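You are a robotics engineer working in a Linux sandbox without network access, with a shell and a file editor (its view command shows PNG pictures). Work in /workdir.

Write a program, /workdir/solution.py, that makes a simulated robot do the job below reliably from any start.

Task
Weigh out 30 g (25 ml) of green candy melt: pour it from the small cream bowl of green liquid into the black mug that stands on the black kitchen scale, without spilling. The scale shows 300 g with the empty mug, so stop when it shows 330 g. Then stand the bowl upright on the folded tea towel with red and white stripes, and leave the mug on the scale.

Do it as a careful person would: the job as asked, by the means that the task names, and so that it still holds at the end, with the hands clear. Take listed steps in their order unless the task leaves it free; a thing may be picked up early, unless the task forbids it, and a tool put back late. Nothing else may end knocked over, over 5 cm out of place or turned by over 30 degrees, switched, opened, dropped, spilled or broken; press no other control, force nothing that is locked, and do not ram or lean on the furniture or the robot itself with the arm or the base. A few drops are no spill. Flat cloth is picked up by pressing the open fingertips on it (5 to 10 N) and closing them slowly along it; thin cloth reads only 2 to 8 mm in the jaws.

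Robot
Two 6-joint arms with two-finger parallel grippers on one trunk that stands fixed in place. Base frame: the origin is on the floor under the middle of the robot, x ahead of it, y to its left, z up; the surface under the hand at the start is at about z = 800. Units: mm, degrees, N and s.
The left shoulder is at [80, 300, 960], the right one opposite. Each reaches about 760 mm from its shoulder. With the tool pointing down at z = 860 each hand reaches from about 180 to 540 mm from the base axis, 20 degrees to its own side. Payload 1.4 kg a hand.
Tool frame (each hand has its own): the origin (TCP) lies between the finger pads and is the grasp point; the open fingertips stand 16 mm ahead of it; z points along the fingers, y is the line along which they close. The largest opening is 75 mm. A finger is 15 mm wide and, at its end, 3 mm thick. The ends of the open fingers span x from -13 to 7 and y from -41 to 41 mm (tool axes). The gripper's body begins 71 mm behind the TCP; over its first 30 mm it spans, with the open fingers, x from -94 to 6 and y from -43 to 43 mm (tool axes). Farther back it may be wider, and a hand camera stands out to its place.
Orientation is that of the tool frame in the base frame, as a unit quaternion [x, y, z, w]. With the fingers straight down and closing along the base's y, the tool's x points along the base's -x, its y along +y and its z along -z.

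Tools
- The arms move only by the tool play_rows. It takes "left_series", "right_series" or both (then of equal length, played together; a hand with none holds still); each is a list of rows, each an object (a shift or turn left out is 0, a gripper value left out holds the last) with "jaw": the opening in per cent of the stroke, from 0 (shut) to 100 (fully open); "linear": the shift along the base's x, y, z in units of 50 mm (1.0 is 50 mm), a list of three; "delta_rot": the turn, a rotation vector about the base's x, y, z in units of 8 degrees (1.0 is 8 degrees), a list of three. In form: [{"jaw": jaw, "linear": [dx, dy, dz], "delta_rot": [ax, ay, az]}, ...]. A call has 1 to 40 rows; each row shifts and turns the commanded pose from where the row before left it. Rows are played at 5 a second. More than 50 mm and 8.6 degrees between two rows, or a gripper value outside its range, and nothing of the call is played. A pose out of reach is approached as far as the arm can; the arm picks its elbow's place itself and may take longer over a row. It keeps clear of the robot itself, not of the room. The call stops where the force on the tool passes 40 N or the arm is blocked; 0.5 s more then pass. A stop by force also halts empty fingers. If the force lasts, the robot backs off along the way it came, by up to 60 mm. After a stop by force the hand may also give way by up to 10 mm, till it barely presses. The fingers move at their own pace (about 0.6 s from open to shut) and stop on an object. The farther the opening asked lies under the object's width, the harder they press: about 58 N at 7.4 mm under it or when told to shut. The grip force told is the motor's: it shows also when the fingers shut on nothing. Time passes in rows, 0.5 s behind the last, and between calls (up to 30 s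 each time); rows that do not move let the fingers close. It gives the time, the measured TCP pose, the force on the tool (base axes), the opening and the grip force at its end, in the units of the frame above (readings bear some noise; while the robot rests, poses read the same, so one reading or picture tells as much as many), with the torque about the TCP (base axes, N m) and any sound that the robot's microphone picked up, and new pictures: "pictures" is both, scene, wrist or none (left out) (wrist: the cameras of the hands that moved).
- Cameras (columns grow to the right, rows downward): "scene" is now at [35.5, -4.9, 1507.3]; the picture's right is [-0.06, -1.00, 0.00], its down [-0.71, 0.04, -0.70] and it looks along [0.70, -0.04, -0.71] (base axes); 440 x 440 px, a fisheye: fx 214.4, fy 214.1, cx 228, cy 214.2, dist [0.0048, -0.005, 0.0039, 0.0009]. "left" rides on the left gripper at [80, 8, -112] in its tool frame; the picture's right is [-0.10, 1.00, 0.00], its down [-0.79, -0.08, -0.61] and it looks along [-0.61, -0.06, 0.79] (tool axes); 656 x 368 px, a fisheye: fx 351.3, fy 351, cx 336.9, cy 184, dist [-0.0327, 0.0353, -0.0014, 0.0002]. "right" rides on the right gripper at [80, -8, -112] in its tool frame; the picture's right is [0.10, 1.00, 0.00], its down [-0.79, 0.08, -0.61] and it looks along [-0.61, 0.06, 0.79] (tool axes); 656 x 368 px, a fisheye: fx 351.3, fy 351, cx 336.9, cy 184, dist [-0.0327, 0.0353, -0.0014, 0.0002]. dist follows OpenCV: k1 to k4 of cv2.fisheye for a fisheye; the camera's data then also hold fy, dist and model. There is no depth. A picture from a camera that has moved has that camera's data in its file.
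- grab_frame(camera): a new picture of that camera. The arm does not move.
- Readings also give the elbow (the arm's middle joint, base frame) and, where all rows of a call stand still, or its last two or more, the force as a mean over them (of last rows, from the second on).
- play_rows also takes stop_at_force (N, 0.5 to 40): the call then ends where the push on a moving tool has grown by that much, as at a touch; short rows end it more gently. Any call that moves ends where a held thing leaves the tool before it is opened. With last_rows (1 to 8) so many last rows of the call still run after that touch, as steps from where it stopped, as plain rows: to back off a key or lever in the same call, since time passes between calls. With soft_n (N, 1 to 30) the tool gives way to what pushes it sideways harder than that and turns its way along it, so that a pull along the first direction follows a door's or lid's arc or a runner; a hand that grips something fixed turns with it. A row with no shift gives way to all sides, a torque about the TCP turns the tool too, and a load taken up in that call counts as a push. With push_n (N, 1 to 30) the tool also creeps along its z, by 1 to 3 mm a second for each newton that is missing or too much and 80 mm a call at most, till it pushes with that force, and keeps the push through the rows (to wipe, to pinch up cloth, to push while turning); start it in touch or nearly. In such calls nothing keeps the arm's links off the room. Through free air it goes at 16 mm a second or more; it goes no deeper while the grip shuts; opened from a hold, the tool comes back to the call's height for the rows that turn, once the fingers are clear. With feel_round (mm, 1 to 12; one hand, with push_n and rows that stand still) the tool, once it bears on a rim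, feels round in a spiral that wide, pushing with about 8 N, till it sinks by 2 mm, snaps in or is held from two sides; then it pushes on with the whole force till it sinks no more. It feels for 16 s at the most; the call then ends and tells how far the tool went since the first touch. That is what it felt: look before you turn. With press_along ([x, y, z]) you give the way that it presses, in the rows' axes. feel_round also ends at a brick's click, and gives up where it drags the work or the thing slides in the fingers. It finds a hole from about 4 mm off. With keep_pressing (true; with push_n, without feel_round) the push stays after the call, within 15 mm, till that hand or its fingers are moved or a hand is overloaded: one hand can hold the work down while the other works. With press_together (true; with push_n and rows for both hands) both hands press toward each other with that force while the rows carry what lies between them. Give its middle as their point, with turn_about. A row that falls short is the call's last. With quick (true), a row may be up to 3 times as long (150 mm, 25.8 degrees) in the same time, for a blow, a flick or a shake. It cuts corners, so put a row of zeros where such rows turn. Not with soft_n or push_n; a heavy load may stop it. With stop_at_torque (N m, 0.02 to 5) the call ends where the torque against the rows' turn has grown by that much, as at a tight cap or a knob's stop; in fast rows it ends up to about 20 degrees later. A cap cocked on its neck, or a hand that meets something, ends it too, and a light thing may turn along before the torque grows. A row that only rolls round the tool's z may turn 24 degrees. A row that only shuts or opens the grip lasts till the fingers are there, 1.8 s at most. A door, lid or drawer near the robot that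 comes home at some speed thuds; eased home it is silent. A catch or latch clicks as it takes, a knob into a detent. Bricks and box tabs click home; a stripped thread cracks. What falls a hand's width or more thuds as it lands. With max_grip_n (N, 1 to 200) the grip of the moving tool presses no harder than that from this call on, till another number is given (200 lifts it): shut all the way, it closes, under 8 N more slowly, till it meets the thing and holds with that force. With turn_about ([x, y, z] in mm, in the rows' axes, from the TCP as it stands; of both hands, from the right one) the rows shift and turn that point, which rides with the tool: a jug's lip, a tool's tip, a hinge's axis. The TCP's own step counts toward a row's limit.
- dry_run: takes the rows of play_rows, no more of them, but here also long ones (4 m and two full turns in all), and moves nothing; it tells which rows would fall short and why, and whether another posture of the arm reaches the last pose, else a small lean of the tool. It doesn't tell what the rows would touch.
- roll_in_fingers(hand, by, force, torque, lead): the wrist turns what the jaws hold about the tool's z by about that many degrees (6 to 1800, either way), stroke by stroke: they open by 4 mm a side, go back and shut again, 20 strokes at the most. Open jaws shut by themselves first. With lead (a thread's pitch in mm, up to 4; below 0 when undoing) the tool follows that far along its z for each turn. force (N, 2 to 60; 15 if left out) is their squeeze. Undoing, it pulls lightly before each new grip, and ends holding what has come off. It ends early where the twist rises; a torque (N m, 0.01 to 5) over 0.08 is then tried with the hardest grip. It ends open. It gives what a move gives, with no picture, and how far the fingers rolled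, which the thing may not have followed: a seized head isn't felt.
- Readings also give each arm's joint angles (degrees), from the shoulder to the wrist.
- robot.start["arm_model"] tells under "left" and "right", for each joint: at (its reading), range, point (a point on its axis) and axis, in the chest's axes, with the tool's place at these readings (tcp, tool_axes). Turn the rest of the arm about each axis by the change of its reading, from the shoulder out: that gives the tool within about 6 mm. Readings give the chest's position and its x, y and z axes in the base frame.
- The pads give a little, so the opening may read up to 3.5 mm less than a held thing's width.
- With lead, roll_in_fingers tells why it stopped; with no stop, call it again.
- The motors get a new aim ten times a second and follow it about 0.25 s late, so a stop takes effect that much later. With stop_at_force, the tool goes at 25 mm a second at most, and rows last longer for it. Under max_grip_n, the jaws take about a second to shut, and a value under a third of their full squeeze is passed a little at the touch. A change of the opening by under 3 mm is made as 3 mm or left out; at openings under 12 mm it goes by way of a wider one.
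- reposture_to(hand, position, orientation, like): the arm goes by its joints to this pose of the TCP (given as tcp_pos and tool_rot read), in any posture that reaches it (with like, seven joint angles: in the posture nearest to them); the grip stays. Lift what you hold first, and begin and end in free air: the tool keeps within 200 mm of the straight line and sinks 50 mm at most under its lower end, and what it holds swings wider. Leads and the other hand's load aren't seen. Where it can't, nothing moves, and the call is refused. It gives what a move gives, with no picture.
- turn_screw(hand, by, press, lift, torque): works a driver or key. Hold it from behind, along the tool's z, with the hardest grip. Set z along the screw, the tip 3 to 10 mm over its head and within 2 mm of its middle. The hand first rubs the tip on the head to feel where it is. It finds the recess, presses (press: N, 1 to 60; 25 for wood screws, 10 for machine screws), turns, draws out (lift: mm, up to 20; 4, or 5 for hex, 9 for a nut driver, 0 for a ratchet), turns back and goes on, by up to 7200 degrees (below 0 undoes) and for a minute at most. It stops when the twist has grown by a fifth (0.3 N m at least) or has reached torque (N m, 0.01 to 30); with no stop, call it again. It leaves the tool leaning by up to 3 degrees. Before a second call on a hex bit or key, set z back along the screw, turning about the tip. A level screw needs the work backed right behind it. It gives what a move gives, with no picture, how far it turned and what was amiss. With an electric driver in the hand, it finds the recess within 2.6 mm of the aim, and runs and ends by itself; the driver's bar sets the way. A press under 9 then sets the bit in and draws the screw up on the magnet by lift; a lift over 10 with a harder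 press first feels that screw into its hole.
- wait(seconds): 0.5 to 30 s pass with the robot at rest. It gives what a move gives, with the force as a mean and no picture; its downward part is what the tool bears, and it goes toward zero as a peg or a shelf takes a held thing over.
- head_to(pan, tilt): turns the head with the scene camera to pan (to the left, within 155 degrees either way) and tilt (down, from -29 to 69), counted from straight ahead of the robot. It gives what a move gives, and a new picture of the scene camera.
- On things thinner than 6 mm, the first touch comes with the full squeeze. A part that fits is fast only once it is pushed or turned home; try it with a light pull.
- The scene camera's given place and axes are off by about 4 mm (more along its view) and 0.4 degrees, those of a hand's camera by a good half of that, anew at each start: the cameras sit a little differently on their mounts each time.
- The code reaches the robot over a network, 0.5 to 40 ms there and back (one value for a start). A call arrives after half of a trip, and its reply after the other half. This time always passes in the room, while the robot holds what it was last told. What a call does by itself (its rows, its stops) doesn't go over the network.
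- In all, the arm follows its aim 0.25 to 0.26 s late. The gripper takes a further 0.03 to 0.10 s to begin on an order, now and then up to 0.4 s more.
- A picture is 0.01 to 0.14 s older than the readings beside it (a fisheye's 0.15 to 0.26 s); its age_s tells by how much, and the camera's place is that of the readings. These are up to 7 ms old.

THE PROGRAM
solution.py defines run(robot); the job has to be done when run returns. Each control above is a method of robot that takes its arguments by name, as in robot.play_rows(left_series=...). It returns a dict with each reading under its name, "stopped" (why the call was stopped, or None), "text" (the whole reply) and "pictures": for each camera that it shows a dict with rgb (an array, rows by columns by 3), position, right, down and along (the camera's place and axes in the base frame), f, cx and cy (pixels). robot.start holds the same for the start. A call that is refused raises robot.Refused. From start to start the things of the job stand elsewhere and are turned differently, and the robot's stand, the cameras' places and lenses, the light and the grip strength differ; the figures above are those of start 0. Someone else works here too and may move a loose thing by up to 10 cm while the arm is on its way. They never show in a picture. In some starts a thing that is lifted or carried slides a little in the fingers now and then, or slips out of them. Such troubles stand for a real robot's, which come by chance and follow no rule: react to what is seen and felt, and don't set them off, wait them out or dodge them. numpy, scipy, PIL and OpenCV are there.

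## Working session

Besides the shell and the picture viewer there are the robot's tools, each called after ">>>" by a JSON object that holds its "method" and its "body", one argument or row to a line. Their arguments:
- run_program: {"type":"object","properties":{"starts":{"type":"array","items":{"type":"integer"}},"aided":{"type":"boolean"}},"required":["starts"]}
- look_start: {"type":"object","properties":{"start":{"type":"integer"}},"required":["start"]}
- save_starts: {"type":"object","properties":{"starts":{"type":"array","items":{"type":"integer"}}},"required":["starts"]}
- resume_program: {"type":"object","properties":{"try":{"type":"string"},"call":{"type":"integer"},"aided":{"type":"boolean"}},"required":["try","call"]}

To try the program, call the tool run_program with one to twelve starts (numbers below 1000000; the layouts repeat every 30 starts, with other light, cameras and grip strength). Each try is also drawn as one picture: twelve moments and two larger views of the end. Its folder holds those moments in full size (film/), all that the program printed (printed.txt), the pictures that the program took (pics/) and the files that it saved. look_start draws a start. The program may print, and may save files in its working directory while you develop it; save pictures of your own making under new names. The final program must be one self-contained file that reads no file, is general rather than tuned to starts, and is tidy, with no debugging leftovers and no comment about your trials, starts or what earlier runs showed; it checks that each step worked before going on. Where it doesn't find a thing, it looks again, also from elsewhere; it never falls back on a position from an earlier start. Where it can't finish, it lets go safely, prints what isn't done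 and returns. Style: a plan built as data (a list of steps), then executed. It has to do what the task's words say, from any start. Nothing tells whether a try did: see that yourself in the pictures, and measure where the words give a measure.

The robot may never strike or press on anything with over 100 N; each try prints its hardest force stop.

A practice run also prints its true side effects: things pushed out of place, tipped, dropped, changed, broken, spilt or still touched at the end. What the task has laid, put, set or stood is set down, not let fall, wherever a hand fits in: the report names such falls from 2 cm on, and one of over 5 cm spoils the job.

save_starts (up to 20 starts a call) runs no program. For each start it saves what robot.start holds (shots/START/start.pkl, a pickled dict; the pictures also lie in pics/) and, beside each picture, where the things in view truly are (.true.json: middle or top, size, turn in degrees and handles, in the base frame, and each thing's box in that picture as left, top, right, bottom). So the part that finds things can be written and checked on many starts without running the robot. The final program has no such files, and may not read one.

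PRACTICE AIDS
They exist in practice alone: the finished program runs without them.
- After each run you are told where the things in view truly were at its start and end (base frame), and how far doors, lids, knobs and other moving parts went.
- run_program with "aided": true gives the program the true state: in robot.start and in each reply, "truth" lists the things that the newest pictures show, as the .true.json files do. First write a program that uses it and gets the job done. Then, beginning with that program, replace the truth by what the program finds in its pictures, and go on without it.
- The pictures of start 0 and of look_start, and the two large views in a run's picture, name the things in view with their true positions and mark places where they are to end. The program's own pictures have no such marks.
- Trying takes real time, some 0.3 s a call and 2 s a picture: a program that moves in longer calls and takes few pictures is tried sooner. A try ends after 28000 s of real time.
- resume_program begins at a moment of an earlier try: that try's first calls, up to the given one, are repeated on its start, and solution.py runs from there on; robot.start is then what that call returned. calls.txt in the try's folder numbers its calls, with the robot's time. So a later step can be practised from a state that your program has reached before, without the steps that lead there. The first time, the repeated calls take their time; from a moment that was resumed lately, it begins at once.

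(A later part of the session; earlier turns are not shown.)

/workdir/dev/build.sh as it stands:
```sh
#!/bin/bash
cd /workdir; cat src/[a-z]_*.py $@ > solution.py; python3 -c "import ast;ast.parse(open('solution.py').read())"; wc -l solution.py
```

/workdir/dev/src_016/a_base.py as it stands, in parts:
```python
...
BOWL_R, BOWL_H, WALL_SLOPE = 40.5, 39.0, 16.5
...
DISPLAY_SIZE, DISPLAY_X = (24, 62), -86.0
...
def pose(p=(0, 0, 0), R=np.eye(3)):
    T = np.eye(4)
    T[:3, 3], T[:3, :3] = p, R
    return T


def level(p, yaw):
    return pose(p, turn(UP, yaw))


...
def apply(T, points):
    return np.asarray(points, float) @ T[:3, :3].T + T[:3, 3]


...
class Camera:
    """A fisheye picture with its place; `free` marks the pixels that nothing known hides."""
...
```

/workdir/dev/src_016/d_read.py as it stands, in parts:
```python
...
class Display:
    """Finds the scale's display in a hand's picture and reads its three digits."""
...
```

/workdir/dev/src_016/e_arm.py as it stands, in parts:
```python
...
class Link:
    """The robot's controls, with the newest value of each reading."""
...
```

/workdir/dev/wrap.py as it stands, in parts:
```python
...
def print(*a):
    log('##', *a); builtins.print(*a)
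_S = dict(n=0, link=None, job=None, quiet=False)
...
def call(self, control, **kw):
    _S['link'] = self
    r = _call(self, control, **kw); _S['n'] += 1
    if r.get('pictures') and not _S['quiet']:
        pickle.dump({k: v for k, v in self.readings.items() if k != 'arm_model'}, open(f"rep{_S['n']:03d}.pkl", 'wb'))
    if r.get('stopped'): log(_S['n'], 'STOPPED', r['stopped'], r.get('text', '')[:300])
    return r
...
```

```bash
cd /workdir; ls runs | tail -30; for d in $(ls -d runs/017*); do echo "== $d"; grep -- '->' $d/log.txt | awk '{ if ($3=="carry") {split($4,a,"/"); printf "%s(%s)%s ", "", $5, $NF} else printf "[%s] ", $NF }' ; echo; done
```

```text
012_start12
012_start2
012_start20
013_start12
013_start2
014_start1
014_start2
015_start2
015_start23
015_start26
016_start102
016_start31
016_start32
016_start42
016_start61
016_start62
016_start72
016_start91
017_start10
017_start13
017_start3
017_start31
017_start4
017_start5
017_start50
017_start53
017_start61
017_start7
017_start72
017_start8
== runs/017_start10
[300] [300] (8.0/8.2)300 (9.5/9.6)300 (11.0/10.9)300 (12.5/12.7)300 (14.0/14.1)300 (15.5/15.3)300 (17.0/17.2)300 (18.5/18.4)300 (20.0/19.6)300 (21.5/21.1)300 (23.0/22.6)301 (23.7/23.6)305 (23.7/23.6)308 (23.7/23.6)310 (23.7/23.6)312 (23.7/23.6)313 (23.7/23.6)315 (23.7/23.6)316 (24.4/24.2)317 (25.1/24.9)317 (25.8/25.7)318 (26.5/25.9)319 (27.2/26.7)321 (27.9/27.7)322 (28.6/28.3)323 (28.6/28.3)324 (29.3/29.2)326 (29.3/29.2)327 (29.3/29.2)328 (29.3/29.2)329 (29.3/29.2)330 (29.3/29.2)331 (29.3/29.2)331 (29.3/29.2)331 (30.0/29.7)332 (30.7/30.6)332 (31.4/30.9)326 (32.1/31.8)334 [331] [331] [331] [331] 
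== runs/017_start13
[300] [300] (8.0/8.4)300 (9.5/10.0)300 (11.0/11.2)300 (12.5/12.8)300 (14.0/14.2)300 (15.5/15.7)300 (17.0/17.3)300 (18.5/18.7)300 (20.0/19.9)300 (21.5/21.5)300 (23.0/22.9)300 (24.5/24.7)300 (26.0/26.3)301 (26.7/26.8)303 (27.4/27.4)305 (28.1/28.2)307 [308] [308] (26.1/26.2)308 (26.8/26.3)309 (27.5/27.8)312 (27.5/27.8)308 (28.2/28.1)309 (28.9/28.8)312 (29.6/29.5)310 (30.3/30.3)311 (31.0/31.0)312 (31.7/31.5)313 (32.4/32.2)314 (33.1/33.3)315 (33.8/33.7)316 (34.5/34.2)317 (35.2/35.3)318 (35.9/35.7)319 (36.6/36.5)321 (37.3/37.3)322 (38.0/37.9)324 (38.0/37.9)325 (38.0/37.9)326 (38.0/37.9)327 (38.0/38.0)328 (38.0/38.0)328 (38.7/38.8)329 (39.4/39.1)329 (40.1/39.8)330 (40.1/39.8)331 (40.1/39.8)331 (40.1/39.8)332 (40.1/39.8)333 (40.1/39.8)333 (40.1/39.8)334 [339] [339] [339] [339] 
== runs/017_start3
[300] [300] (8.0/8.6)300 (9.5/10.0)300 (11.0/11.1)300 (12.5/13.0)300 (14.0/14.4)300 (15.5/15.9)300 (17.0/17.2)None (17.0/17.2)300 (18.5/18.7)300 (20.0/20.3)300 (21.5/21.6)300 (23.0/23.1)None (23.0/23.1)None [300] [300] (21.0/21.4)300 (22.5/22.9)300 (24.0/24.0)300 (25.5/25.4)300 (27.0/27.2)300 (28.5/28.5)300 (30.0/29.9)301 (30.7/30.5)305 (30.7/30.5)308 (30.7/30.5)309 (30.7/30.5)310 (31.4/31.3)310 (32.1/32.2)312 (32.8/32.9)315 (33.5/33.4)318 (33.5/33.4)321 (33.5/33.6)322 (33.5/33.8)322 (34.2/34.2)323 (34.9/34.8)324 (35.6/35.7)326 (35.6/35.6)327 (35.6/35.7)328 (35.6/35.7)328 (36.3/36.4)329 (37.0/37.1)330 (37.7/37.9)331 (37.7/37.8)332 (37.7/37.8)333 (37.7/37.8)333 (37.7/37.8)333 (38.4/38.4)329 (39.1/39.0)329 (39.8/39.4)330 (40.5/40.2)332 (40.5/40.2)337 [334] [334] [334] [334] 
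== runs/017_start31
[300] [300] (8.0/8.3)300 (9.5/9.4)300 (11.0/11.1)300 (12.5/12.6)300 (14.0/14.1)300 (15.5/15.6)None (15.5/15.5)300 (17.0/17.2)300 (18.5/18.4)300 (20.0/20.3)300 (21.5/21.5)300 (23.0/23.0)301 (23.7/23.6)303 (24.4/24.2)304 (25.1/25.1)305 (25.8/26.0)307 (26.5/26.1)309 (26.5/26.1)311 (26.5/26.1)313 (26.5/26.1)314 (26.5/26.1)315 (27.2/27.4)316 (27.9/27.9)None (27.9/27.9)None [316] [316] (25.9/25.9)316 (26.6/26.4)316 (27.3/27.2)316 (28.0/27.7)316 (28.7/28.5)317 (29.4/29.2)318 (30.1/30.0)322 (30.1/30.0)323 (30.1/30.0)324 (30.1/30.0)325 (30.8/30.8)326 (30.8/30.8)326 (31.5/31.4)327 (32.2/32.1)328 (32.9/32.6)328 (33.6/33.4)329 (34.3/34.1)330 (34.3/34.1)331 (34.3/34.1)332 (34.3/34.1)333 [329] [329] [329] [329] 
== runs/017_start4
[300] [300] (8.0/8.2)300 (9.5/9.7)300 (11.0/11.3)300 (12.5/12.8)300 (14.0/14.2)300 (15.5/15.6)300 (17.0/17.1)300 (18.5/18.7)300 (20.0/19.8)300 (21.5/21.6)300 (23.0/23.1)300 (24.5/24.3)300 (26.0/26.2)300 (27.5/27.4)305 (27.5/27.4)310 (27.5/27.4)312 (27.5/27.4)313 (27.5/27.4)313 (28.2/28.3)314 (28.9/28.6)315 (29.6/29.5)317 (30.3/30.4)319 (30.3/30.4)323 (30.3/30.4)324 (30.3/30.4)324 [320] [320] (28.3/28.2)320 (29.0/28.8)320 (29.7/29.6)320 (30.4/30.4)320 (31.1/31.0)321 (31.8/31.7)327 (31.8/31.7)329 (31.8/31.7)329 (31.8/31.7)330 (31.8/31.7)328 (32.5/32.5)326 (33.2/33.1)326 (33.9/34.0)327 (34.6/34.2)328 (35.3/35.1)330 (35.3/35.2)331 (35.3/35.2)332 (35.3/35.1)332 (35.3/35.1)332 (36.0/35.8)333 (36.7/36.4)333 (37.4/37.1)334 [335] [335] [335] [335] 
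== runs/017_start5
[300] [300] (8.0/8.5)300 (9.5/9.6)300 (11.0/11.4)300 (12.5/12.5)300 (14.0/14.3)300 (15.5/15.6)300 (17.0/17.0)300 (18.5/18.7)300 (20.0/20.0)300 (21.5/21.6)300 (23.0/22.9)300 (24.5/24.5)300 (26.0/26.0)300 (27.5/27.5)304 (28.2/28.0)309 (28.2/28.0)311 (28.2/28.0)312 (28.2/28.0)313 (28.9/28.8)314 (29.6/29.3)316 (30.3/30.1)319 (30.3/30.1)321 (30.3/30.1)322 (30.3/30.1)322 (31.0/30.9)323 (31.7/31.8)325 (32.4/32.2)327 (32.4/32.2)328 (32.4/32.2)328 (32.4/32.2)329 (33.1/33.1)329 (33.8/33.8)330 (33.8/33.9)331 (33.8/33.9)332 (33.8/33.9)332 (33.8/33.9)332 (34.5/34.2)333 (35.2/35.0)333 (35.9/35.8)334 [331] [331] [331] [331] 
== runs/017_start50
[300] [300] (8.0/8.1)300 (9.5/9.7)300 (11.0/11.2)300 (12.5/12.9)300 (14.0/14.0)300 (15.5/15.8)300 (17.0/17.4)300 (18.5/18.6)300 (20.0/20.1)300 (21.5/21.4)300 (23.0/23.2)301 (23.7/23.7)302 (24.4/24.5)304 (25.1/24.9)305 (25.8/26.0)307 (25.8/26.0)309 (25.8/26.0)311 (25.8/26.0)313 [311] [311] (23.8/23.8)311 (24.5/24.5)311 (25.2/24.9)311 (25.9/25.9)311 (26.6/26.3)311 (27.3/27.4)311 (28.0/27.9)312 (28.7/28.7)316 (28.7/28.7)318 (28.7/28.7)318 (28.7/28.7)319 (29.4/29.1)320 (30.1/29.8)320 (30.8/30.8)321 (31.5/31.5)322 (32.2/32.2)324 (32.2/32.1)325 (32.2/32.1)326 (32.2/32.1)327 (32.2/32.1)323 (32.9/33.0)328 (33.6/33.3)329 (34.3/34.2)329 (34.3/34.2)330 (34.3/34.2)331 (34.3/34.1)332 (34.3/34.1)333 [329] [329] [329] [329] 
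== runs/017_start53
[300] [300] (8.0/8.5)300 (9.5/10.0)300 (11.0/11.3)300 (12.5/12.8)300 (14.0/14.4)300 (15.5/15.7)300 (17.0/17.1)300 (18.5/18.4)300 (20.0/20.1)300 (21.5/21.4)300 (23.0/22.8)300 (24.5/24.6)300 (26.0/25.9)300 (27.5/27.1)300 (29.0/28.5)304 (29.7/29.3)309 (29.7/29.3)312 (29.7/29.3)313 (29.7/29.3)314 (29.7/29.3)314 (30.4/30.1)315 (31.1/30.8)317 (31.8/31.2)319 (32.5/32.0)321 (32.5/32.0)322 (32.5/32.0)323 (32.5/32.0)324 (33.2/32.7)324 (33.9/33.4)325 (34.6/34.1)326 (35.3/34.8)327 (35.3/34.8)329 (35.3/34.8)329 (35.3/34.8)325 (36.0/35.2)325 (36.7/36.3)330 (37.4/36.8)332 [328] [328] (35.4/35.1)328 (36.1/35.7)328 (36.8/36.3)328 (37.5/36.9)329 (38.2/37.6)329 (38.9/38.2)330 (38.9/38.3)331 (38.9/38.3)332 (38.9/38.3)332 (38.9/38.3)333 (38.9/38.3)333 (38.9/38.4)333 (39.6/39.1)333 (40.3/39.5)334 [334] [334] [334] [334] 
== runs/017_start61

== runs/017_start7
[300] [300] (8.0/8.3)300 (9.5/9.9)300 (11.0/11.5)300 (12.5/12.6)300 (14.0/14.3)300 (15.5/15.9)300 (17.0/17.3)300 (18.5/18.6)300 (20.0/20.1)300 (21.5/21.4)300 (23.0/23.3)300 (24.5/24.9)300 (26.0/26.0)306 (26.0/26.1)310 (26.0/26.1)312 (26.0/26.0)313 (26.0/26.0)314 (26.7/26.8)314 (27.4/27.7)316 (28.1/28.4)319 (28.1/28.4)322 (28.1/28.4)323 (28.1/28.4)318 (28.8/28.6)319 (29.5/29.5)324 (30.2/30.2)326 (30.2/30.3)327 (30.2/30.3)328 (30.2/30.3)324 (30.9/30.8)324 (31.6/31.4)325 (32.3/32.2)326 (33.0/32.9)332 [329] [329] [329] [329] 
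== runs/017_start72
[300] [300] (8.0/8.3)300 (9.5/10.0)300 (11.0/11.6)300 (12.5/12.8)300 (14.0/14.5)300 (15.5/15.9)300 (17.0/17.3)300 (18.5/18.8)300 (20.0/20.2)300 (21.5/21.7)None (21.5/21.7)300 (23.0/23.3)301 (23.7/23.9)302 [303] [303] (21.7/21.8)303 (22.4/22.6)303 (23.1/22.9)303 (23.8/24.0)306 (24.5/24.2)None (24.5/24.2)308 (25.2/25.3)309 (25.9/25.9)None (25.9/25.8)311 (26.6/26.8)313 (27.3/27.2)314 (28.0/27.8)315 (28.7/28.7)None (28.7/28.8)318 (29.4/29.4)319 (30.1/30.0)320 (30.8/30.9)None (30.8/30.9)323 (31.5/31.4)324 (31.5/31.5)326 (31.5/31.5)326 (31.5/31.5)327 (31.5/31.5)328 (32.2/32.0)328 (32.9/32.7)329 (33.6/33.4)330 (33.6/33.4)331 (33.6/33.4)332 (33.6/33.4)332 (33.6/33.4)333 (33.6/33.4)333 (34.3/34.0)333 (35.0/34.9)334 [331] [331] [331] [331] 
== runs/017_start8
[300] [300] (8.0/8.0)300 (9.5/9.6)300 (11.0/10.8)300 (12.5/12.4)300 (14.0/14.0)300 (15.5/15.6)300 (17.0/17.1)300 (18.5/18.5)300 (20.0/19.7)300 (21.5/21.3)301 (22.2/22.0)303 (22.9/22.5)305 (22.9/22.5)307 (22.9/22.5)308 (22.9/22.5)309 (23.6/23.5)310 (24.3/24.0)311 (25.0/24.8)313 (25.7/25.4)314 (26.4/26.0)315 (27.1/26.8)318 (27.1/26.8)319 (27.1/26.7)320 (27.1/26.8)322 (27.1/26.8)323 (27.1/26.8)324 (27.1/26.8)324 (27.8/27.3)325 (28.5/28.4)325 (29.2/28.7)326 (29.9/29.4)327 (30.6/30.5)328 (30.6/30.5)329 (30.6/30.5)330 (30.6/30.5)330 (30.6/30.5)331 (30.6/30.5)332 (30.6/30.5)332 (30.6/30.5)332 (31.3/30.7)333 (32.0/31.4)333 [329] [329] [329] [329] 
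```

```bash
cd /workdir; ls runs/017_start13 | head -80; tail -60 runs/017_start13/calls.txt | cut -c1-150; tail -45 runs/017_start13/log.txt | cut -c1-220; cat dev/x2.py | head -60
```

```text
calls.txt
film
film.png
fit009b.pkl
fit012b.pkl
fit015b.pkl
fit018b.pkl
fit021h.pkl
fit025h.pkl
fit031h.pkl
fit031m.pkl
fit079h.pkl
fit162h.pkl
log.txt
pics
printed.txt
rep005.pkl
rep009.pkl
rep012.pkl
rep015.pkl
rep018.pkl
rep021.pkl
rep025.pkl
rep031.pkl
rep036.pkl
rep038.pkl
rep075.pkl
rep077.pkl
rep079.pkl
rep150.pkl
rep152.pkl
rep155.pkl
rep157.pkl
rep160.pkl
rep162.pkl
rep165.pkl
rep182.pkl
rep183.pkl
rep184.pkl
rep185.pkl
rep186.pkl
rep187.pkl
rep188.pkl
rep189.pkl
rep190.pkl
rep191.pkl
rep192.pkl
rep193.pkl
rep194.pkl
rep195.pkl
rep196.pkl
rep197.pkl
rep198.pkl
rep199.pkl
rep200.pkl
rep201.pkl
rep202.pkl
rep203.pkl
rep204.pkl
rep205.pkl
rep206.pkl
rep207.pkl
rep208.pkl
rep209.pkl
rep210.pkl
rep211.pkl
rep212.pkl
rep213.pkl
solution.py
154 145.8 s wait
155 145.8 s grab_frame
156 147.5 s wait
157 147.5 s grab_frame
158 156.2 s play_rows
159 158.3 s play_rows
160 158.3 s grab_frame
161 159.4 s wait
162 159.4 s grab_frame
163 166.3 s play_rows
164 168.8 s play_rows
165 168.9 s grab_frame
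166 170.8 s play_rows
167 171.8 s play_rows
168 172.7 s play_rows
169 173.7 s play_rows
170 174.6 s play_rows
171 175.5 s play_rows
172 176.5 s play_rows
173 177.4 s play_rows
174 178.3 s play_rows
175 179.3 s play_rows
176 180.2 s play_rows
177 182.6 s play_rows
178 184.9 s play_rows
179 187.2 s play_rows
180 190.6 s play_rows
181 192.1 s play_rows
182 193.2 s head_to
183 194.9 s head_to
184 196.8 s head_to
185 198.8 s head_to
186 200.7 s head_to
187 202.4 s head_to
188 204.3 s head_to
189 206.4 s head_to
190 208.2 s head_to
191 209.9 s head_to
192 211.8 s head_to
193 213.8 s head_to
194 215.7 s head_to
195 217.4 s head_to
196 219.2 s head_to
197 221.2 s head_to
198 223.0 s head_to
199 224.7 s head_to
200 226.5 s head_to
201 228.6 s head_to
202 230.4 s head_to
203 232.1 s head_to
204 234.0 s head_to
205 236.0 s head_to
206 237.8 s head_to
207 239.6 s head_to
208 241.4 s head_to
209 243.5 s head_to
210 245.3 s head_to
211 247.1 s head_to
212 249.0 s head_to
213 251.1 s head_to
123 t122.1 carry tilt 38.0/37.9 err [-0.7  0.2  0.2] sag [ 2.9 -1.9  8.6] w 4.1 q4 34 -> 327
125 t123.0 carry tilt 38.0/38.0 err [-0.7  0.3  0.1] sag [ 2.9 -1.9  8.6] w 4.1 q4 33 -> 328
127 t123.9 carry tilt 38.0/38.0 err [-0.7  0.3  0. ] sag [ 2.9 -1.9  8.6] w 4.1 q4 33 -> 328
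129 t124.8 carry tilt 38.7/38.8 err [-0.9  0.9  0.8] sag [ 2.9 -1.9  8.6] w 4.1 q4 33 -> 329
131 t125.7 carry tilt 39.4/39.1 err [-0.8  0.9  2.3] sag [ 2.9 -1.9  8.6] w 4.1 q4 32 -> 329
133 t126.5 carry tilt 40.1/39.8 err [-0.5 -0.5 -1.1] sag [ 2.9 -1.9  8.6] w 4.1 q4 33 -> 330
135 t127.4 carry tilt 40.1/39.8 err [-0.5 -0.5 -0.9] sag [ 2.9 -1.9  8.6] w 4.1 q4 32 -> 331
137 t128.3 carry tilt 40.1/39.8 err [-0.5 -0.6 -0.9] sag [ 2.9 -1.9  8.6] w 4.1 q4 32 -> 331
139 t129.2 carry tilt 40.1/39.8 err [-0.6 -0.6 -0.9] sag [ 2.9 -1.9  8.6] w 4.1 q4 32 -> 332
141 t130.1 carry tilt 40.1/39.8 err [-0.6 -0.6 -0.9] sag [ 2.9 -1.9  8.6] w 4.1 q4 32 -> 333
143 t131.0 carry tilt 40.1/39.8 err [-0.6 -0.7 -0.9] sag [ 2.9 -1.9  8.6] w 4.1 q4 32 -> 333
145 t131.9 carry tilt 40.1/39.8 err [-0.6 -0.7 -0.8] sag [ 2.9 -1.9  8.6] w 4.1 q4 32 -> 334
147 t133.6 carry tilt 24.1/25.3 err [-1.1 -0.6 -9.3] sag [ 3.2 -1.2 13.8] w 4.1 q4 38
150 -> 339
152 -> 339
153 t144.3 carry tilt 0.0/2.7 err [ 1.6  0.1 -3.4] sag [ 2.3 -1.3 15.4] w 4.1 q4 44
155 -> 339
157 -> 339
159 swing right p [ 299.6 -400.2  996.9] lag [0.4 0.2 3.1] q4 106 w 75.1 F [-2.4, 1.2, -3.6]
162 t159 HELD fit 0.69 w 4.1 depth 17.3 lean 42.7 slope 19.3 tilt 2.8 d [ 1.5 -2.4 -0.6] [([522.0, -76.0, 965.0], -28.0, 4)]
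163 t166.3 carry tilt 0.0/1.7 err [-0.1  0.1 -0. ] sag [0. 0. 8.] w 4.1 q4 120
164 t168.8 carry tilt 0.0/1.5 err [-3.5  0.2  4.1] sag [ 2.2 -0.2  5.1] w 4.1 q4 135
166 t170.8 carry tilt 0.0/1.5 err [-1.7  0.2  1.7] sag [ 3.2 -0.4  3.6] w 4.1 q4 139
167 line left p [417.8 247.7 880.8] lag [ 3.6 -0.3  3.1] q4 140 w 4.1 F [-0.4, -0.3, 1.3]
168 line left p [417.  247.8 877.2] lag [ 4.4 -0.4  2.7] q4 140 w 4.1 F [0.1, -0.3, 1.6]
169 line left p [417.9 247.9 873.2] lag [ 3.5 -0.5  2.7] q4 140 w 4.1 F [0.1, -1.2, 1.1]
170 line left p [417.  247.6 868.7] lag [ 4.4 -0.2  3.2] q4 141 w 4.1 F [-0.3, -1.1, 1.5]
171 line left p [417.  247.7 865.5] lag [ 4.4 -0.3  2.4] q4 142 w 4.1 F [-0.3, -0.4, 1.5]
172 line left p [417.3 247.7 861.4] lag [ 4.1 -0.3  2.5] q4 142 w 4.1 F [-0.4, -0.3, 0.3]
173 line left p [417.1 247.9 857.4] lag [ 4.3 -0.5  2.5] q4 142 w 4.1 F [0.2, -1.2, -0.2]
174 line left p [419.6 247.7 855.9] lag [ 1.8 -0.3 -0. ] q4 143 w 4.1 F [-1.7, -0.2, 1.7]
175 line left p [421.7 247.5 855.3] lag [-0.3 -0.1 -3.4] q4 143 w 4.1 F [-1.5, -0.7, 3.1]
176 line left p [425.2 246.4 854.9] lag [-3.8  1.  -7. ] q4 143 w 4.1 F [-2.2, 0.6, 4.5]
177 set_jaws left p [425.4 246.2 855.4] lag [-4.   1.2 -7.5] q4 143 w 33.9 F [0.8, 0.1, -0.2]
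180 swing left p [299.8 397.  996.8] lag [0.2 3.  3.2] q4 107 w 33.9 F [-2.3, -1.2, -2.0]
181 set_jaws left p [299.6 398.7 997.9] lag [0.4 1.3 2.1] q4 106 w 74.8 F [-2.3, -1.8, -0.8]
## Could not look at the result: cannot see the bowl.
## Could not find the bowl, the scale, the mug and the towel: cannot see the bowl.
## Could not find the bowl, the scale, the mug and the towel: cannot see the bowl.
## Could not find the bowl, the scale, the mug and the towel: cannot see the bowl.
## Could not find the bowl, the scale, the mug and the towel: cannot see the bowl.
## Could not find the bowl, the scale, the mug and the towel: cannot see the bowl.
## Could not find the bowl, the scale, the mug and the towel: cannot see the bowl.
## Could not find the bowl, the scale, the mug and the towel: cannot see the bowl.
## Not done: find the bowl, the scale, the mug and the towel.

import os
GOOD_BOWL_FIT = 0.3
def run(robot):
    n = int(os.getcwd().split('start')[-1]) if 'start' in os.getcwd() else 0
    force = [58, 14, 26, 58][n // 30 % 4]; log('force', force, os.getcwd())
    old = Link.call
    def call(self, control, **kw):
        if control == 'play_rows' and any('jaw' in r and r['jaw'] < 40 for k in kw if k.endswith('series') for r in kw[k]): kw['max_grip_n'] = force
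        return old(self, control, **kw)
    Link.call = call
    job = Job(robot); job.clear_view(); job.survey()
    Job.check_hold = lambda self, cam=None: cam is not None and locate(cam, self.held_pose(), bowl_outline, 12, tilt=1.0)
    job.pick_up(); arm = job.holder
    log('grip force', arm.reading('grasp_force'))
    yaw = cheapest(pour_headings(arm.kin, job.grip, job.mug), 'x')[0]
    for k in range(5):
        P = lambda t, h: shifted(pour_pose(job.mug, yaw, arm.kin.side, t), h * UP)
        job.carry(P(0, 50), 80); job.carry(P(12, 30), 30, 8); job.link.call('wait', seconds=5); job.carry(P(-3, 35), 60, 25)
        job.check_hold(arm.look())
        job.carry(shifted(P(0, 50), [80, 60 * arm.kin.side, 0]) if arm.hand == 'left' else shifted(P(0, 50), [120, 0, 0]), 80)
```

```bash
cd /workdir; python3 -c "
import pickle,glob
f=sorted(glob.glob('runs/017_start13/rep*.pkl'))[-4]
r=pickle.load(open(f,'rb'))
print(f, r.keys())
for t in r['truth']: print(t)
"
```

```text
runs/017_start13/rep210.pkl dict_keys(['stopped', 'text', 'clock', 'left_tcp_pos', 'left_tool_rot', 'left_force', 'left_torque', 'left_width', 'left_grasp_force', 'left_joint angles', 'left_elbow', 'right_tcp_pos', 'right_tool_rot', 'right_force', 'right_torque', 'right_width', 'right_grasp_force', 'right_joint angles', 'right_elbow', 'chest position', 'chest axes', 'head pan, tilt', 'truth', 'pictures', "left joints allow a turn about the tool's z of", "right joints allow a turn about the tool's z of", 'left_mean force', 'right_mean force', 'taken'])
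{'name': 'small bowl', 'centre': [435.0, 209.0, 836.0], 'size': [81.0, 81.0, 39.0], 'yaw': 9.0, 'tilt': 0, 'foot_top_z': [817.0, 856.0]}
{'name': 'mug', 'centre': [503.0, -118.0, 865.0], 'size': [116.0, 78.0, 95.0], 'yaw': -90.0, 'tilt': 0, 'foot_top_z': [818.0, 913.0], 'handles': [[503.0, -172.0, 873.0]]}
{'name': 'folded tea towel', 'centre': [435.0, 210.0, 808.0], 'size': [158.0, 164.0, 17.0], 'yaw': -20.0, 'tilt': 0, 'foot_top_z': [799.0, 817.0]}
{'name': 'food brush', 'centre': [415.0, 450.0, 803.0], 'size': [153.0, 7.0, 6.0], 'yaw': -90.0, 'tilt': 0, 'foot_top_z': [800.0, 806.0]}
{'name': 'right eye of the bomb', 'centre': [524.0, 443.0, 866.0], 'size': [11.0, 10.0, 4.0], 'yaw': -136.0, 'tilt': 16, 'foot_top_z': [862.0, 870.0]}
{'name': 'chocolate bomb with eyes', 'centre': [526.0, 453.0, 833.0], 'size': [64.0, 64.0, 64.0], 'yaw': -110.0, 'tilt': 0, 'foot_top_z': [801.0, 865.0]}
{'name': 'paper case of the bomb with eyes', 'centre': [525.0, 450.0, 814.0], 'size': [79.0, 79.0, 29.0], 'yaw': -90.0, 'tilt': 0, 'foot_top_z': [800.0, 829.0]}
{'name': 'kitchen scale tare button', 'centre': [399.0, -155.0, 819.0], 'handles': [[399.0, -155.0, 821.0]], 'moves': 'slides', 'axis': [0.0, 0.0, -1.0], 'now': -0.0, 'shut_open': [0.0, 2.0]}
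{'name': 'round-tip piping bag', 'centre': [619.0, -438.0, 820.0], 'corners': [[621.0, -503.0, 825.0], [632.0, -370.0, 811.0], [613.0, -370.0, 815.0], [612.0, -502.0, 830.0]], 'top_z': 847.0}
{'name': 'round piping nozzle', 'centre': [622.0, -344.0, 814.0], 'size': [29.0, 29.0, 49.0], 'yaw': -4.0, 'tilt': 89, 'foot_top_z': [796.0, 832.0]}
{'name': 'kitchen scale', 'centre': [485.0, -100.0, 809.0], 'size': [170.0, 220.0, 18.0], 'yaw': -90.0, 'tilt': 0, 'foot_top_z': [800.0, 818.0]}
{'name': 'grass-tip piping bag', 'centre': [702.0, -438.0, 821.0], 'corners': [[711.0, -370.0, 822.0], [692.0, -371.0, 808.0], [689.0, -486.0, 821.0], [709.0, -496.0, 827.0]], 'top_z': 848.0}
{'name': 'grass piping nozzle', 'centre': [701.0, -344.0, 814.0], 'size': [29.0, 29.0, 49.0], 'yaw': -177.0, 'tilt': 90, 'foot_top_z': [798.0, 831.0]}
```

```bash
cd /workdir; grep -n survey runs/017_start13/log.txt | head -1; sed -n '146,152p' runs/017_start13/calls.txt; python3 - <<'E'
import pickle, numpy as np
f=pickle.load(open('runs/017_start13/fit079h.pkl','rb'))
g=np.linalg.inv(f['M'])@f['tool']
open('dev/x3.py','w').write(f'''

def run(robot):
    G = np.array({g.tolist()})
    link = Link(robot); R = link.readings
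    disp = Display(level([485, -100, 818], 0) @ pose([DISPLAY_X, 0, 0]))
    def tool(): return pose(R['left_tcp_pos'], Rot.from_quat(R['left_tool_rot']).as_matrix())
    def read():
        cam = Camera(link.call('grab_frame', camera='right')['pictures']['right'])
        return disp.read(cam)
    def tip(deg):
        B = tool() @ np.linalg.inv(G); lip = apply(B, [0, -BOWL_R, 0]); n = max(1, math.ceil(abs(deg) / 4))
        link.call('play_rows', left_series=[dict(delta_rot=(B[:3, 0] * deg / n / 8).tolist())] * n, turn_about=(lip - tool()[:3, 3]).tolist())
        return round(math.degrees(math.acos((tool() @ np.linalg.inv(G))[2, 2])), 1)
    def watch(n):
        out = []
        for _ in range(n):
            link.call('wait', seconds=0.5); out.append(read())
        return out
    _S['quiet'] = True
    builtins.print('rest', watch(4))
    t = 15
    for k in range(6):
        builtins.print('tip', tip(t + 1.2), watch(12))
        t = 14
        builtins.print('back', tip(-t), watch(10))
''')
E
dev/build.sh dev/wrap.py dev/x3.py
```

```text
3:5 survey bowl [692.  12. 839.] mug [506. -98. 913.] towel [426.1 211.7 817. ] scale [490. -98. 818.] [[972.0, 172.0, 989.0, 38.0], [812.0, -136.0, 950.0, 38.0]]
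146 132.0 s grab_frame
147 133.6 s play_rows
148 137.2 s wait
149 138.7 s wait
150 138.7 s grab_frame
151 140.4 s wait
152 140.4 s grab_frame
1434 solution.py
```

>>> {"method": "resume_program", "body": {
  "try": "017_start13",
  "call": 152
}}

```text
start 13: the program ran to its end; ended at 318 s after 284 calls; force stops 0; side effects: melt bowl is still touched; picture: runs/018_start13/film.png
truly, at the start (base frame, mm): small bowl middle [691.0, 8.0, 820.0], turned 11.0 degrees; mug middle [503.0, -118.0, 865.0], turned -90.0 degrees; folded tea towel middle [435.0, 210.0, 808.0], turned -20.0 degrees; kitchen scale tare button middle [399.0, -155.0, 819.0], slid to -0.0 (shut 0.0, open 2.0); food brush middle [415.0, 450.0, 803.0], turned -90.0 degrees; chocolate bomb with eyes middle [526.0, 453.0, 833.0], turned -110.0 degrees; paper case of the bomb with eyes middle [525.0, 450.0, 814.0], turned -90.0 degrees; kitchen scale middle [485.0, -100.0, 809.0], turned -90.0 degrees; round piping nozzle middle [622.0, -344.0, 814.0], turned -4.0 degrees; round-tip piping bag middle [619.0, -438.0, 820.0]; right table drawer middle [571.0, -220.0, 683.0], slid to 0.0 (shut 0.0, open 360.0); grass piping nozzle middle [701.0, -344.0, 814.0], turned -177.0 degrees; grass-tip piping bag middle [702.0, -438.0, 821.0]; skeleton hand ornament middle [748.0, 268.0, 821.0], turned -90.0 degrees; eye dish middle [805.0, -360.0, 807.0], turned -90.0 degrees; remote off button middle [666.0, 620.0, 815.0], slid to -0.0 (shut 0.0, open 2.0)
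truly, at the end (base frame, mm): small bowl middle [520.0, -74.0, 947.0], turned -31.0 degrees; mug middle [503.0, -118.0, 865.0], turned -90.0 degrees; folded tea towel middle [435.0, 210.0, 808.0], turned -20.0 degrees; kitchen scale tare button middle [399.0, -155.0, 819.0], slid to -0.0 (shut 0.0, open 2.0); kitchen scale middle [485.0, -100.0, 809.0], turned -90.0 degrees; short flameless candle middle [798.0, -138.0, 875.0], turned -50.0 degrees; round piping nozzle middle [622.0, -344.0, 814.0], turned -4.0 degrees; skull stopper middle [906.0, -72.0, 945.0], turned -108.0 degrees; grass piping nozzle middle [701.0, -344.0, 814.0], turned -177.0 degrees; bat stopper middle [909.0, 53.0, 934.0], turned -95.0 degrees; potion bottle middle [906.0, -72.0, 864.0], turned -108.0 degrees; string lights middle [861.0, 128.0, 810.0]; potion bottle middle [909.0, 53.0, 858.0], turned -95.0 degrees; round-tip piping bag middle [619.0, -438.0, 820.0]; skeleton hand ornament middle [748.0, 268.0, 821.0], turned -90.0 degrees; lace cloth middle [886.0, 130.0, 800.0], its own corners [[588.0, 530.0, 800.0], [588.0, -270.0, 800.0], [1185.0, -270.0, 800.0], [1185.0, 530.0, 800.0]], 100% lying open
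truly, parts that move: kitchen scale tare button slides from 0 (shut) to 2 (open) mm: -0 at the start, -0 to -0 on the way, -0 at the end; right table drawer slides from 0 (shut) to 360 (open) mm: 0 at the start, 0 to 0 on the way, 0 at the end; remote off button slides from 0 (shut) to 2 (open) mm: -0 at the start, -0 to -0 on the way, -0 at the end
rest [339, 339, 339, 339]
tip 40.3 [339, 340, 340, 341, 341, 341, 341, 341, 341, 341, 341, 341]
back 27.5 [341, 342, 342, 342, 342, 342, 342, 342, 342, 342]
tip 41.4 [342, 342, 342, 342, 342, 342, 343, 343, 343, 343, 343, 343]
back 28.6 [344, 344, 344, 344, 344, 344, 344, 344, 344, 344]
tip 40.9 [344, 344, 344, 344, 344, 344, 344, 344, 344, 344, 344, 344]
back 28.3 [344, 344, 344, 344, 344, 344, 344, 344, 344, 344]
tip 42.3 [344, 344, 344, 344, 344, 344, 344, 344, 344, 344, 344, 344]
back 29.4 [344, 344, 344, 344, 344, 344, 344, 344, 344, 344]
tip 43.4 [344, 344, 344, 344, 345, 345, 345, 346, 346, 346, 346, 346]
back 30.6 [346, 346, 346, 346, 346, 346, 346, 346, 346, 346]
tip 44.6 [347, 347, 347, 347, 347, 347, 347, 347, 347, 347, 347, 347]
back 32.0 [347, 347, 347, 347, 347, 347, 347, 347, 347, 347]
```

```bash
cd /workdir; for d in 017_start61 017_start53 017_start10 016_start61 015_start26 013_start12 012_start12; do echo "== $d"; grep -n -m1 -A14 'set_jaws.* w [0-9]\.' runs/$d/log.txt | cut -c1-210; done
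```

```text
== 017_start61
11:16 set_jaws left p [701.3  85.7 835.4] lag [-0.7  2.5 -6.8] q4 40 w 4.3 F [-7.0, 2.1, 0.9]
12-18 t34 HELD fit 0.61 w 4.3 depth 15.3 lean 49.4 slope 16.9 tilt 2.4 d [-2.8  2.4  0.4] [([708.0, 48.0, 820.0], 101.0, 1)]
13-21 t39 HELD fit 0.50 w 2.0 depth -0.2 lean 63.6 slope 17.2 tilt 12.8 d [  3.9  -3.2 -15.6] [([711.0, 47.0, 829.0], 107.0, 10)]
14-22 STOPPED stopped in row 20 (left hand): the held thing left the tool; the commanded pose is now the measured one clock: 43.7
15-left_tcp_pos: [645.5, 108.5, 1032.1]
16-left_tool_rot: [-0.115, 0.842, -0.103, 0.517]
17-left_force: [0.1, 0.0, 0.0]
18-left_torque: [-0.03, 0.01, -0.03]
19-left_width: 0.0
20-left_grasp_force: 44.1
21-left_joint angles: [20.4, 34.2, 0.0, 69.9, 13.2, 105.1, 26.7]
22-left_elbow: [217.8, 241.0, 1178.0]
23-right_t
24-## Could not pick up the bowl: the left arm was stopped: stopped in row 20 (left hand): the held thing left the tool; the commanded pose is now the measured one.
25-23 set_jaws left p [ 645.5  108.3 1032.2] lag [ 0.   0.2 -0.1] q4 70 w 34.0 F [-2.1, 2.0, -1.0]
== 017_start53
13:19 set_jaws left p [721.3 190.1 839.5] lag [-3.5  1.6 -6.4] q4 42 w 4.5 F [3.0, -0.6, 2.2]
14-21 t36 HELD fit 0.59 w 4.5 depth 16.5 lean 46.0 slope 18.8 tilt 3.8 d [1.4 0.4 0.6] [([738.0, 157.0, 820.0], 61.0, 2)]
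15-25 t41 HELD fit 0.61 w 4.5 depth 15.1 lean 46.5 slope 18.3 tilt 3.7 d [ 1.6 -0.5 -1.1] [([737.0, 158.0, 853.0], 60.0, 4)]
16-26 t46.1 carry tilt 0.0/3.6 err [ -6.6  -1.  -19. ] sag [ 3.8  0.5 18.5] w 2.5 q4 45
17-28 t47 HELD fit 0.63 w 2.5 depth 3.9 lean 43.9 slope 18.4 tilt 2.1 d [  1.6  -4.3 -11.5] [([667.0, 163.0, 976.0], 58.0, 1)]
18-## Could not bring the bowl over the mug: the bowl is sliding out of the fingers.
19-29 t49.7 carry tilt 0.0/2.8 err [ 0.2 -0.2  0.4] sag [ 3.8  0.5 18.5] w 2.5 q4 65
20-30 t57.3 carry tilt 0.0/1.8 err [-5.6 -2.1 -1.4] sag [3.3 1.4 8.5] w 2.2 q4 99
21-31 survey bowl [730. 164. 839.] mug [452. -44. 913.] towel [386.2 201.7 817. ] scale [438. -44. 818.] [[915.0, 225.0, 990.0, 38.0], [754.0, -81.0, 953.0, 38.0]]
22-34 t60 HELD fit 0.66 w 2.2 depth 3.0 lean 45.2 slope 22.1 tilt 5.3 d [-1.3 -0.6 -3.3] [([406.0, 486.0, 1001.0], 64.0, 4)]
23-35 t66.4 carry tilt 0.0/2.3 err [-4.6  2.2 -0.7] sag [ 2.7 -1.2  8.1] w 2.2 q4 117
24-36 t69.7 carry tilt 0.0/1.6 err [-5.5  1.9  3.6] sag [ 3.3 -1.   5.5] w 2.2 q4 138
25-38 t71.7 carry tilt 0.0/1.6 err [-1.8  0.8  1.4] sag [ 3.3 -1.   5.5] w 2.2 q4 143
26-39 line left p [386.9 245.  894.1] lag [ 5.6 -1.5  4.1] q4 144 w 2.2 F [-0.4, 1.4, 0.6]
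27-40 line left p [386.8 245.  890.5] lag [ 5.7 -1.5  3.7] q4 144 w 2.2 F [0.0, 0.4, -0.1]
== 017_start10
13:19 set_jaws right p [ 666.7 -123.3  844.6] lag [-1.8 -4.2 -8. ] q4 51 w 4.2 F [-4.0, 0.0, 1.2]
14-21 t38 HELD fit 0.71 w 4.2 depth 16.3 lean 37.8 slope 18.0 tilt 3.0 d [3.  2.1 0.2] [([676.0, -84.0, 820.0], -94.0, 2)]
15-25 t44 HELD fit 0.73 w 3.6 depth 10.5 lean 37.4 slope 17.1 tilt 4.6 d [ 1.5  1.9 -5.1] [([683.0, -85.0, 850.0], -96.0, 3)]
16-26 t48.5 carry tilt 0.0/1.7 err [-4.1 -1.8 -0.4] sag [2.4 1.  7.9] w 3.6 q4 33
17-27 t56.4 carry tilt 0.0/1.4 err [-1.2 -1.7  2.4] sag [0.8 1.  6.3] w 3.6 q4 110
18-28 t58.1 carry tilt 3.0/2.8 err [-3.   1.9  0.7] sag [ 2.5 -0.1  6. ] w 3.6 q4 118
19-29 t59.5 carry tilt 3.0/3.0 err [-1.5  1.4  4.4] sag [ 3.4 -0.9  3.4] w 3.6 q4 121
20-31 t60 HELD fit 0.69 w 3.6 depth 10.7 lean 37.2 slope 17.4 tilt 3.3 d [-0.6 -0.   0.1] [([334.0, -365.0, 945.0], -88.0, 7)]
21-31 mug_ 30 fit 0.75 at [ 362.4 -246.   927.7] d [ 6.4  2.  14.7] tilt [-0.7 -2.7]  [([353.0, -268.0, 865.0], -90.0, 0)]
22-32 t65.2 carry tilt 3.0/3.8 err [-5.4 -0.5 -7. ] sag [ 6.4 -0.6  7.5] w 3.6 q4 121
23-33 swing left p [ 250.  -150.7  944.7] lag [-0.4 -3.3 -0.7] q4 95 w 75.0 F [0.1, 3.9, 1.6]
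24-35 -> 300
25-37 -> 300
26-39 t77.8 carry tilt 8.0/8.2 err [-0.6  0.3  0.6] sag [ 8.1 -0.2  9.6] w 3.6 q4 120 -> 300
27-41 t78.7 carry tilt 9.5/9.6 err [ 0.6 -0.2  0.3] sag [ 8.1 -0.2  9.6] w 3.6 q4 120 -> 300
== 016_start61
24:34 set_jaws left p [709.7  83.5 840.2] lag [ 2.3 -1.8  9.7] q4 40 w 4.2 F [3.4, -0.7, 1.3]
25-37 bowl 12 fit 0.61 at [718.4  46.5 869.2] d [ 4.2  1.4 -3.7] tilt [ 0.4 -1. ] [718.3  46.9 849.7] [([717.0, 46.0, 851.0], 115.0, 2)]
26-38 STOPPED stopped in row 6 (left hand): the held thing left the tool; the commanded pose is now the measured one clock: 54.1
27-left_tcp_pos: [709.6, 84.1, 926.2]
28-left_tool_rot: [-0.114, 0.865, -0.104, 0.477]
29-left_force: [-0.3, -0.7, 0.1]
30-left_torque: [0.0, 0.02, -0.02]
31-left_width: 0.0
32-left_grasp_force: 43.8
33-left_joint angles: [19.8, 60.5, 0.0, 43.7, 18.3, 102.6, 27.8]
34-left_elbow: [295.2, 215.9, 1090.0]
35-right_tcp
== 015_start26
17:25 set_jaws right p [588.4   6.2 850.8] lag [-0.5 -1.7 -6.5] q4 65 w 3.9 F [-3.2, -1.4, 1.0]
18-28 bowl 12 fit 0.47 at [590.7  46.4 872.9] d [-2.6  0.8 -0.9] tilt [-4.6 -4.4] [592.3  47.9 853.5] [([596.0, 44.0, 839.0], -153.0, 4)]
19-29 t50.0 carry tilt 0.0/2.9 err [ -4.   -1.1 -12.4] sag [ 2.3  0.6 14.9] w 3.6 q4 50
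20-30 t51.8 carry tilt 0.0/3.2 err [-2.2 -0.8 -2. ] sag [ 2.3  0.6 14.9] w 3.6 q4 68
21-32 t61.9 carry tilt 0.0/1.8 err [-4.1  1.3  1. ] sag [ 2.6 -0.8  7.1] w 2.5 q4 91
22-34 swing left p [ 382.8 -144.3  987.2] lag [-1.3 -1.9 -2.9] q4 36 w 75.0 F [-1.4, 6.8, -2.8]
23-no view 66
24-42 swing left p [ 300.9  399.9 1000.1] lag [-0.9  0.1 -0.1] q4 105 w 75.0 F [5.6, 0.2, 2.6]
25-43 t94.3 carry tilt 0.0/1.5 err [-3.1 -3.6  1.2] sag [2.  2.2 7.1] w 2.0 q4 94
26-44 t96.0 carry tilt 6.0/6.0 err [-2.  -0.3 -0.1] sag [2.  2.2 7.1] w 2.0 q4 101
27-45 t97.3 carry tilt 6.0/6.0 err [-1.5  0.8  1. ] sag [2.  2.2 7.1] w 2.0 q4 104
28-47 bowl 12 fit 0.31 at [ 416.7 -271.6  971.8] d [  5.7  -5.8 -17.1] tilt [0.6 6.9] [ 416.5 -273.9  952.5] [([418.0, -266.0, 951.0], -135.0, 11)]
29-47 mug_ 30 fit 0.83 at [ 407.2 -146.8  921.1] d [3.2 1.2 8.1] tilt [-1.6 -0.6]  [([403.0, -168.0, 865.0], -90.0, 0)]
30-48 t102.5 carry tilt 6.0/6.6 err [-3.4 -1.1 -1.2] sag [3.9 2.8 7.7] w 2.0 q4 106
31-49 swing left p [ 257.9 -101.2  935.3] lag [-1.1 -0.6 -4.3] q4 109 w 75.0 F [1.1, 0.0, 1.3]
== 013_start12
== 012_start12grep: runs/012_start12/log.txt: No such file or directory
```

```bash
cd /workdir; for d in runs/016* runs/017*; do echo "== $d $(grep grasp $d/log.txt | head -1)"; grep HELD $d/log.txt | awk '{printf "%s:w%s/d%s/l%s  ", $2,$7,$9,$11}'; echo; done
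```

```text
== runs/016_start102 grasp left 62 11

== runs/016_start31 grasp left 50 9

== runs/016_start32 grasp right 38 -9

== runs/016_start42 grasp left 62 10

== runs/016_start61 grasp left 50 8

== runs/016_start62 grasp right 38 -9

== runs/016_start72 

== runs/016_start91 grasp left 42 18

== runs/017_start10 grasp right 38 -10
t38:w4.2/d16.3/l37.8  t44:w3.6/d10.5/l37.4  t60:w3.6/d10.7/l37.2  t133:w3.6/d10.7/l37.6  t141:w2.7/d9.5/l35.8  
== runs/017_start13 grasp left 48 5
t37:w4.3/d17.6/l42.9  t43:w4.3/d17.4/l42.8  t55:w4.3/d17.4/l42.7  t100:w4.1/d17.7/l42.8  t159:w4.1/d17.3/l42.7  
== runs/017_start3 grasp left 50 5
t35:w5.0/d15.6/l50.6  t41:w5.0/d14.4/l52.9  t53:w5.0/d17.3/l50.0  t169:w5.0/d16.3/l49.5  
== runs/017_start31 grasp left 50 9
t34:w4.2/d15.2/l48.7  t39:w4.2/d13.1/l50.5  t52:w4.2/d14.3/l49.2  t149:w4.2/d14.4/l48.7  
== runs/017_start4 grasp left 58 18
t41:w5.1/d13.6/l57.8  t45:w5.1/d14.4/l56.9  t59:w5.1/d15.3/l54.6  t105:w4.7/d14.7/l54.3  t149:w4.7/d14.7/l54.6  
== runs/017_start5 grasp left 52 -5
t48:w5.7/d19.2/l55.1  t53:w5.7/d17.8/l55.9  t58:w5.1/d16.0/l52.3  t63:w4.6/d14.7/l51.2  t68:w4.6/d14.3/l52.2  t142:w4.6/d14.4/l51.7  t152:w4.3/d14.6/l46.5  
== runs/017_start50 grasp right 60 -21
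t39:w5.6/d17.2/l54.5  t44:w5.4/d15.3/l56.2  t58:w5.4/d13.9/l57.7  t98:w5.2/d14.7/l56.9  t145:w5.2/d15.6/l55.9  
== runs/017_start53 grasp left 44 19
t36:w4.5/d16.5/l46.0  t41:w4.5/d15.1/l46.5  t47:w2.5/d3.9/l43.9  t60:w2.2/d3.0/l45.2  t121:w4.0/d17.2/l33.4  t125:w3.8/d16.4/l32.7  t138:w3.8/d17.5/l33.0  t197:w3.5/d15.0/l30.4  t235:w3.0/d13.5/l28.1  
== runs/017_start61 grasp left 50 8
t34:w4.3/d15.3/l49.4  t39:w2.0/d-0.2/l63.6  
== runs/017_start7 grasp left 60 17
t34:w5.1/d14.1/l59.7  t39:w5.1/d13.8/l60.4  t52:w5.1/d15.1/l57.5  t118:w5.1/d14.6/l57.4  
== runs/017_start72 grasp left 62 10
t39:w7.0/d19.4/l60.3  t43:w7.0/d16.4/l62.7  t57:w7.0/d18.4/l59.0  t94:w6.2/d17.3/l57.5  t136:w6.0/d16.9/l57.8  t150:w6.0/d17.4/l57.3  
== runs/017_start8 grasp right 38 -4
t38:w4.2/d18.6/l35.5  t42:w4.2/d18.1/l36.0  t56:w4.2/d18.0/l36.2  t118:w3.8/d17.7/l36.8  t132:w3.8/d17.6/l36.5  
```

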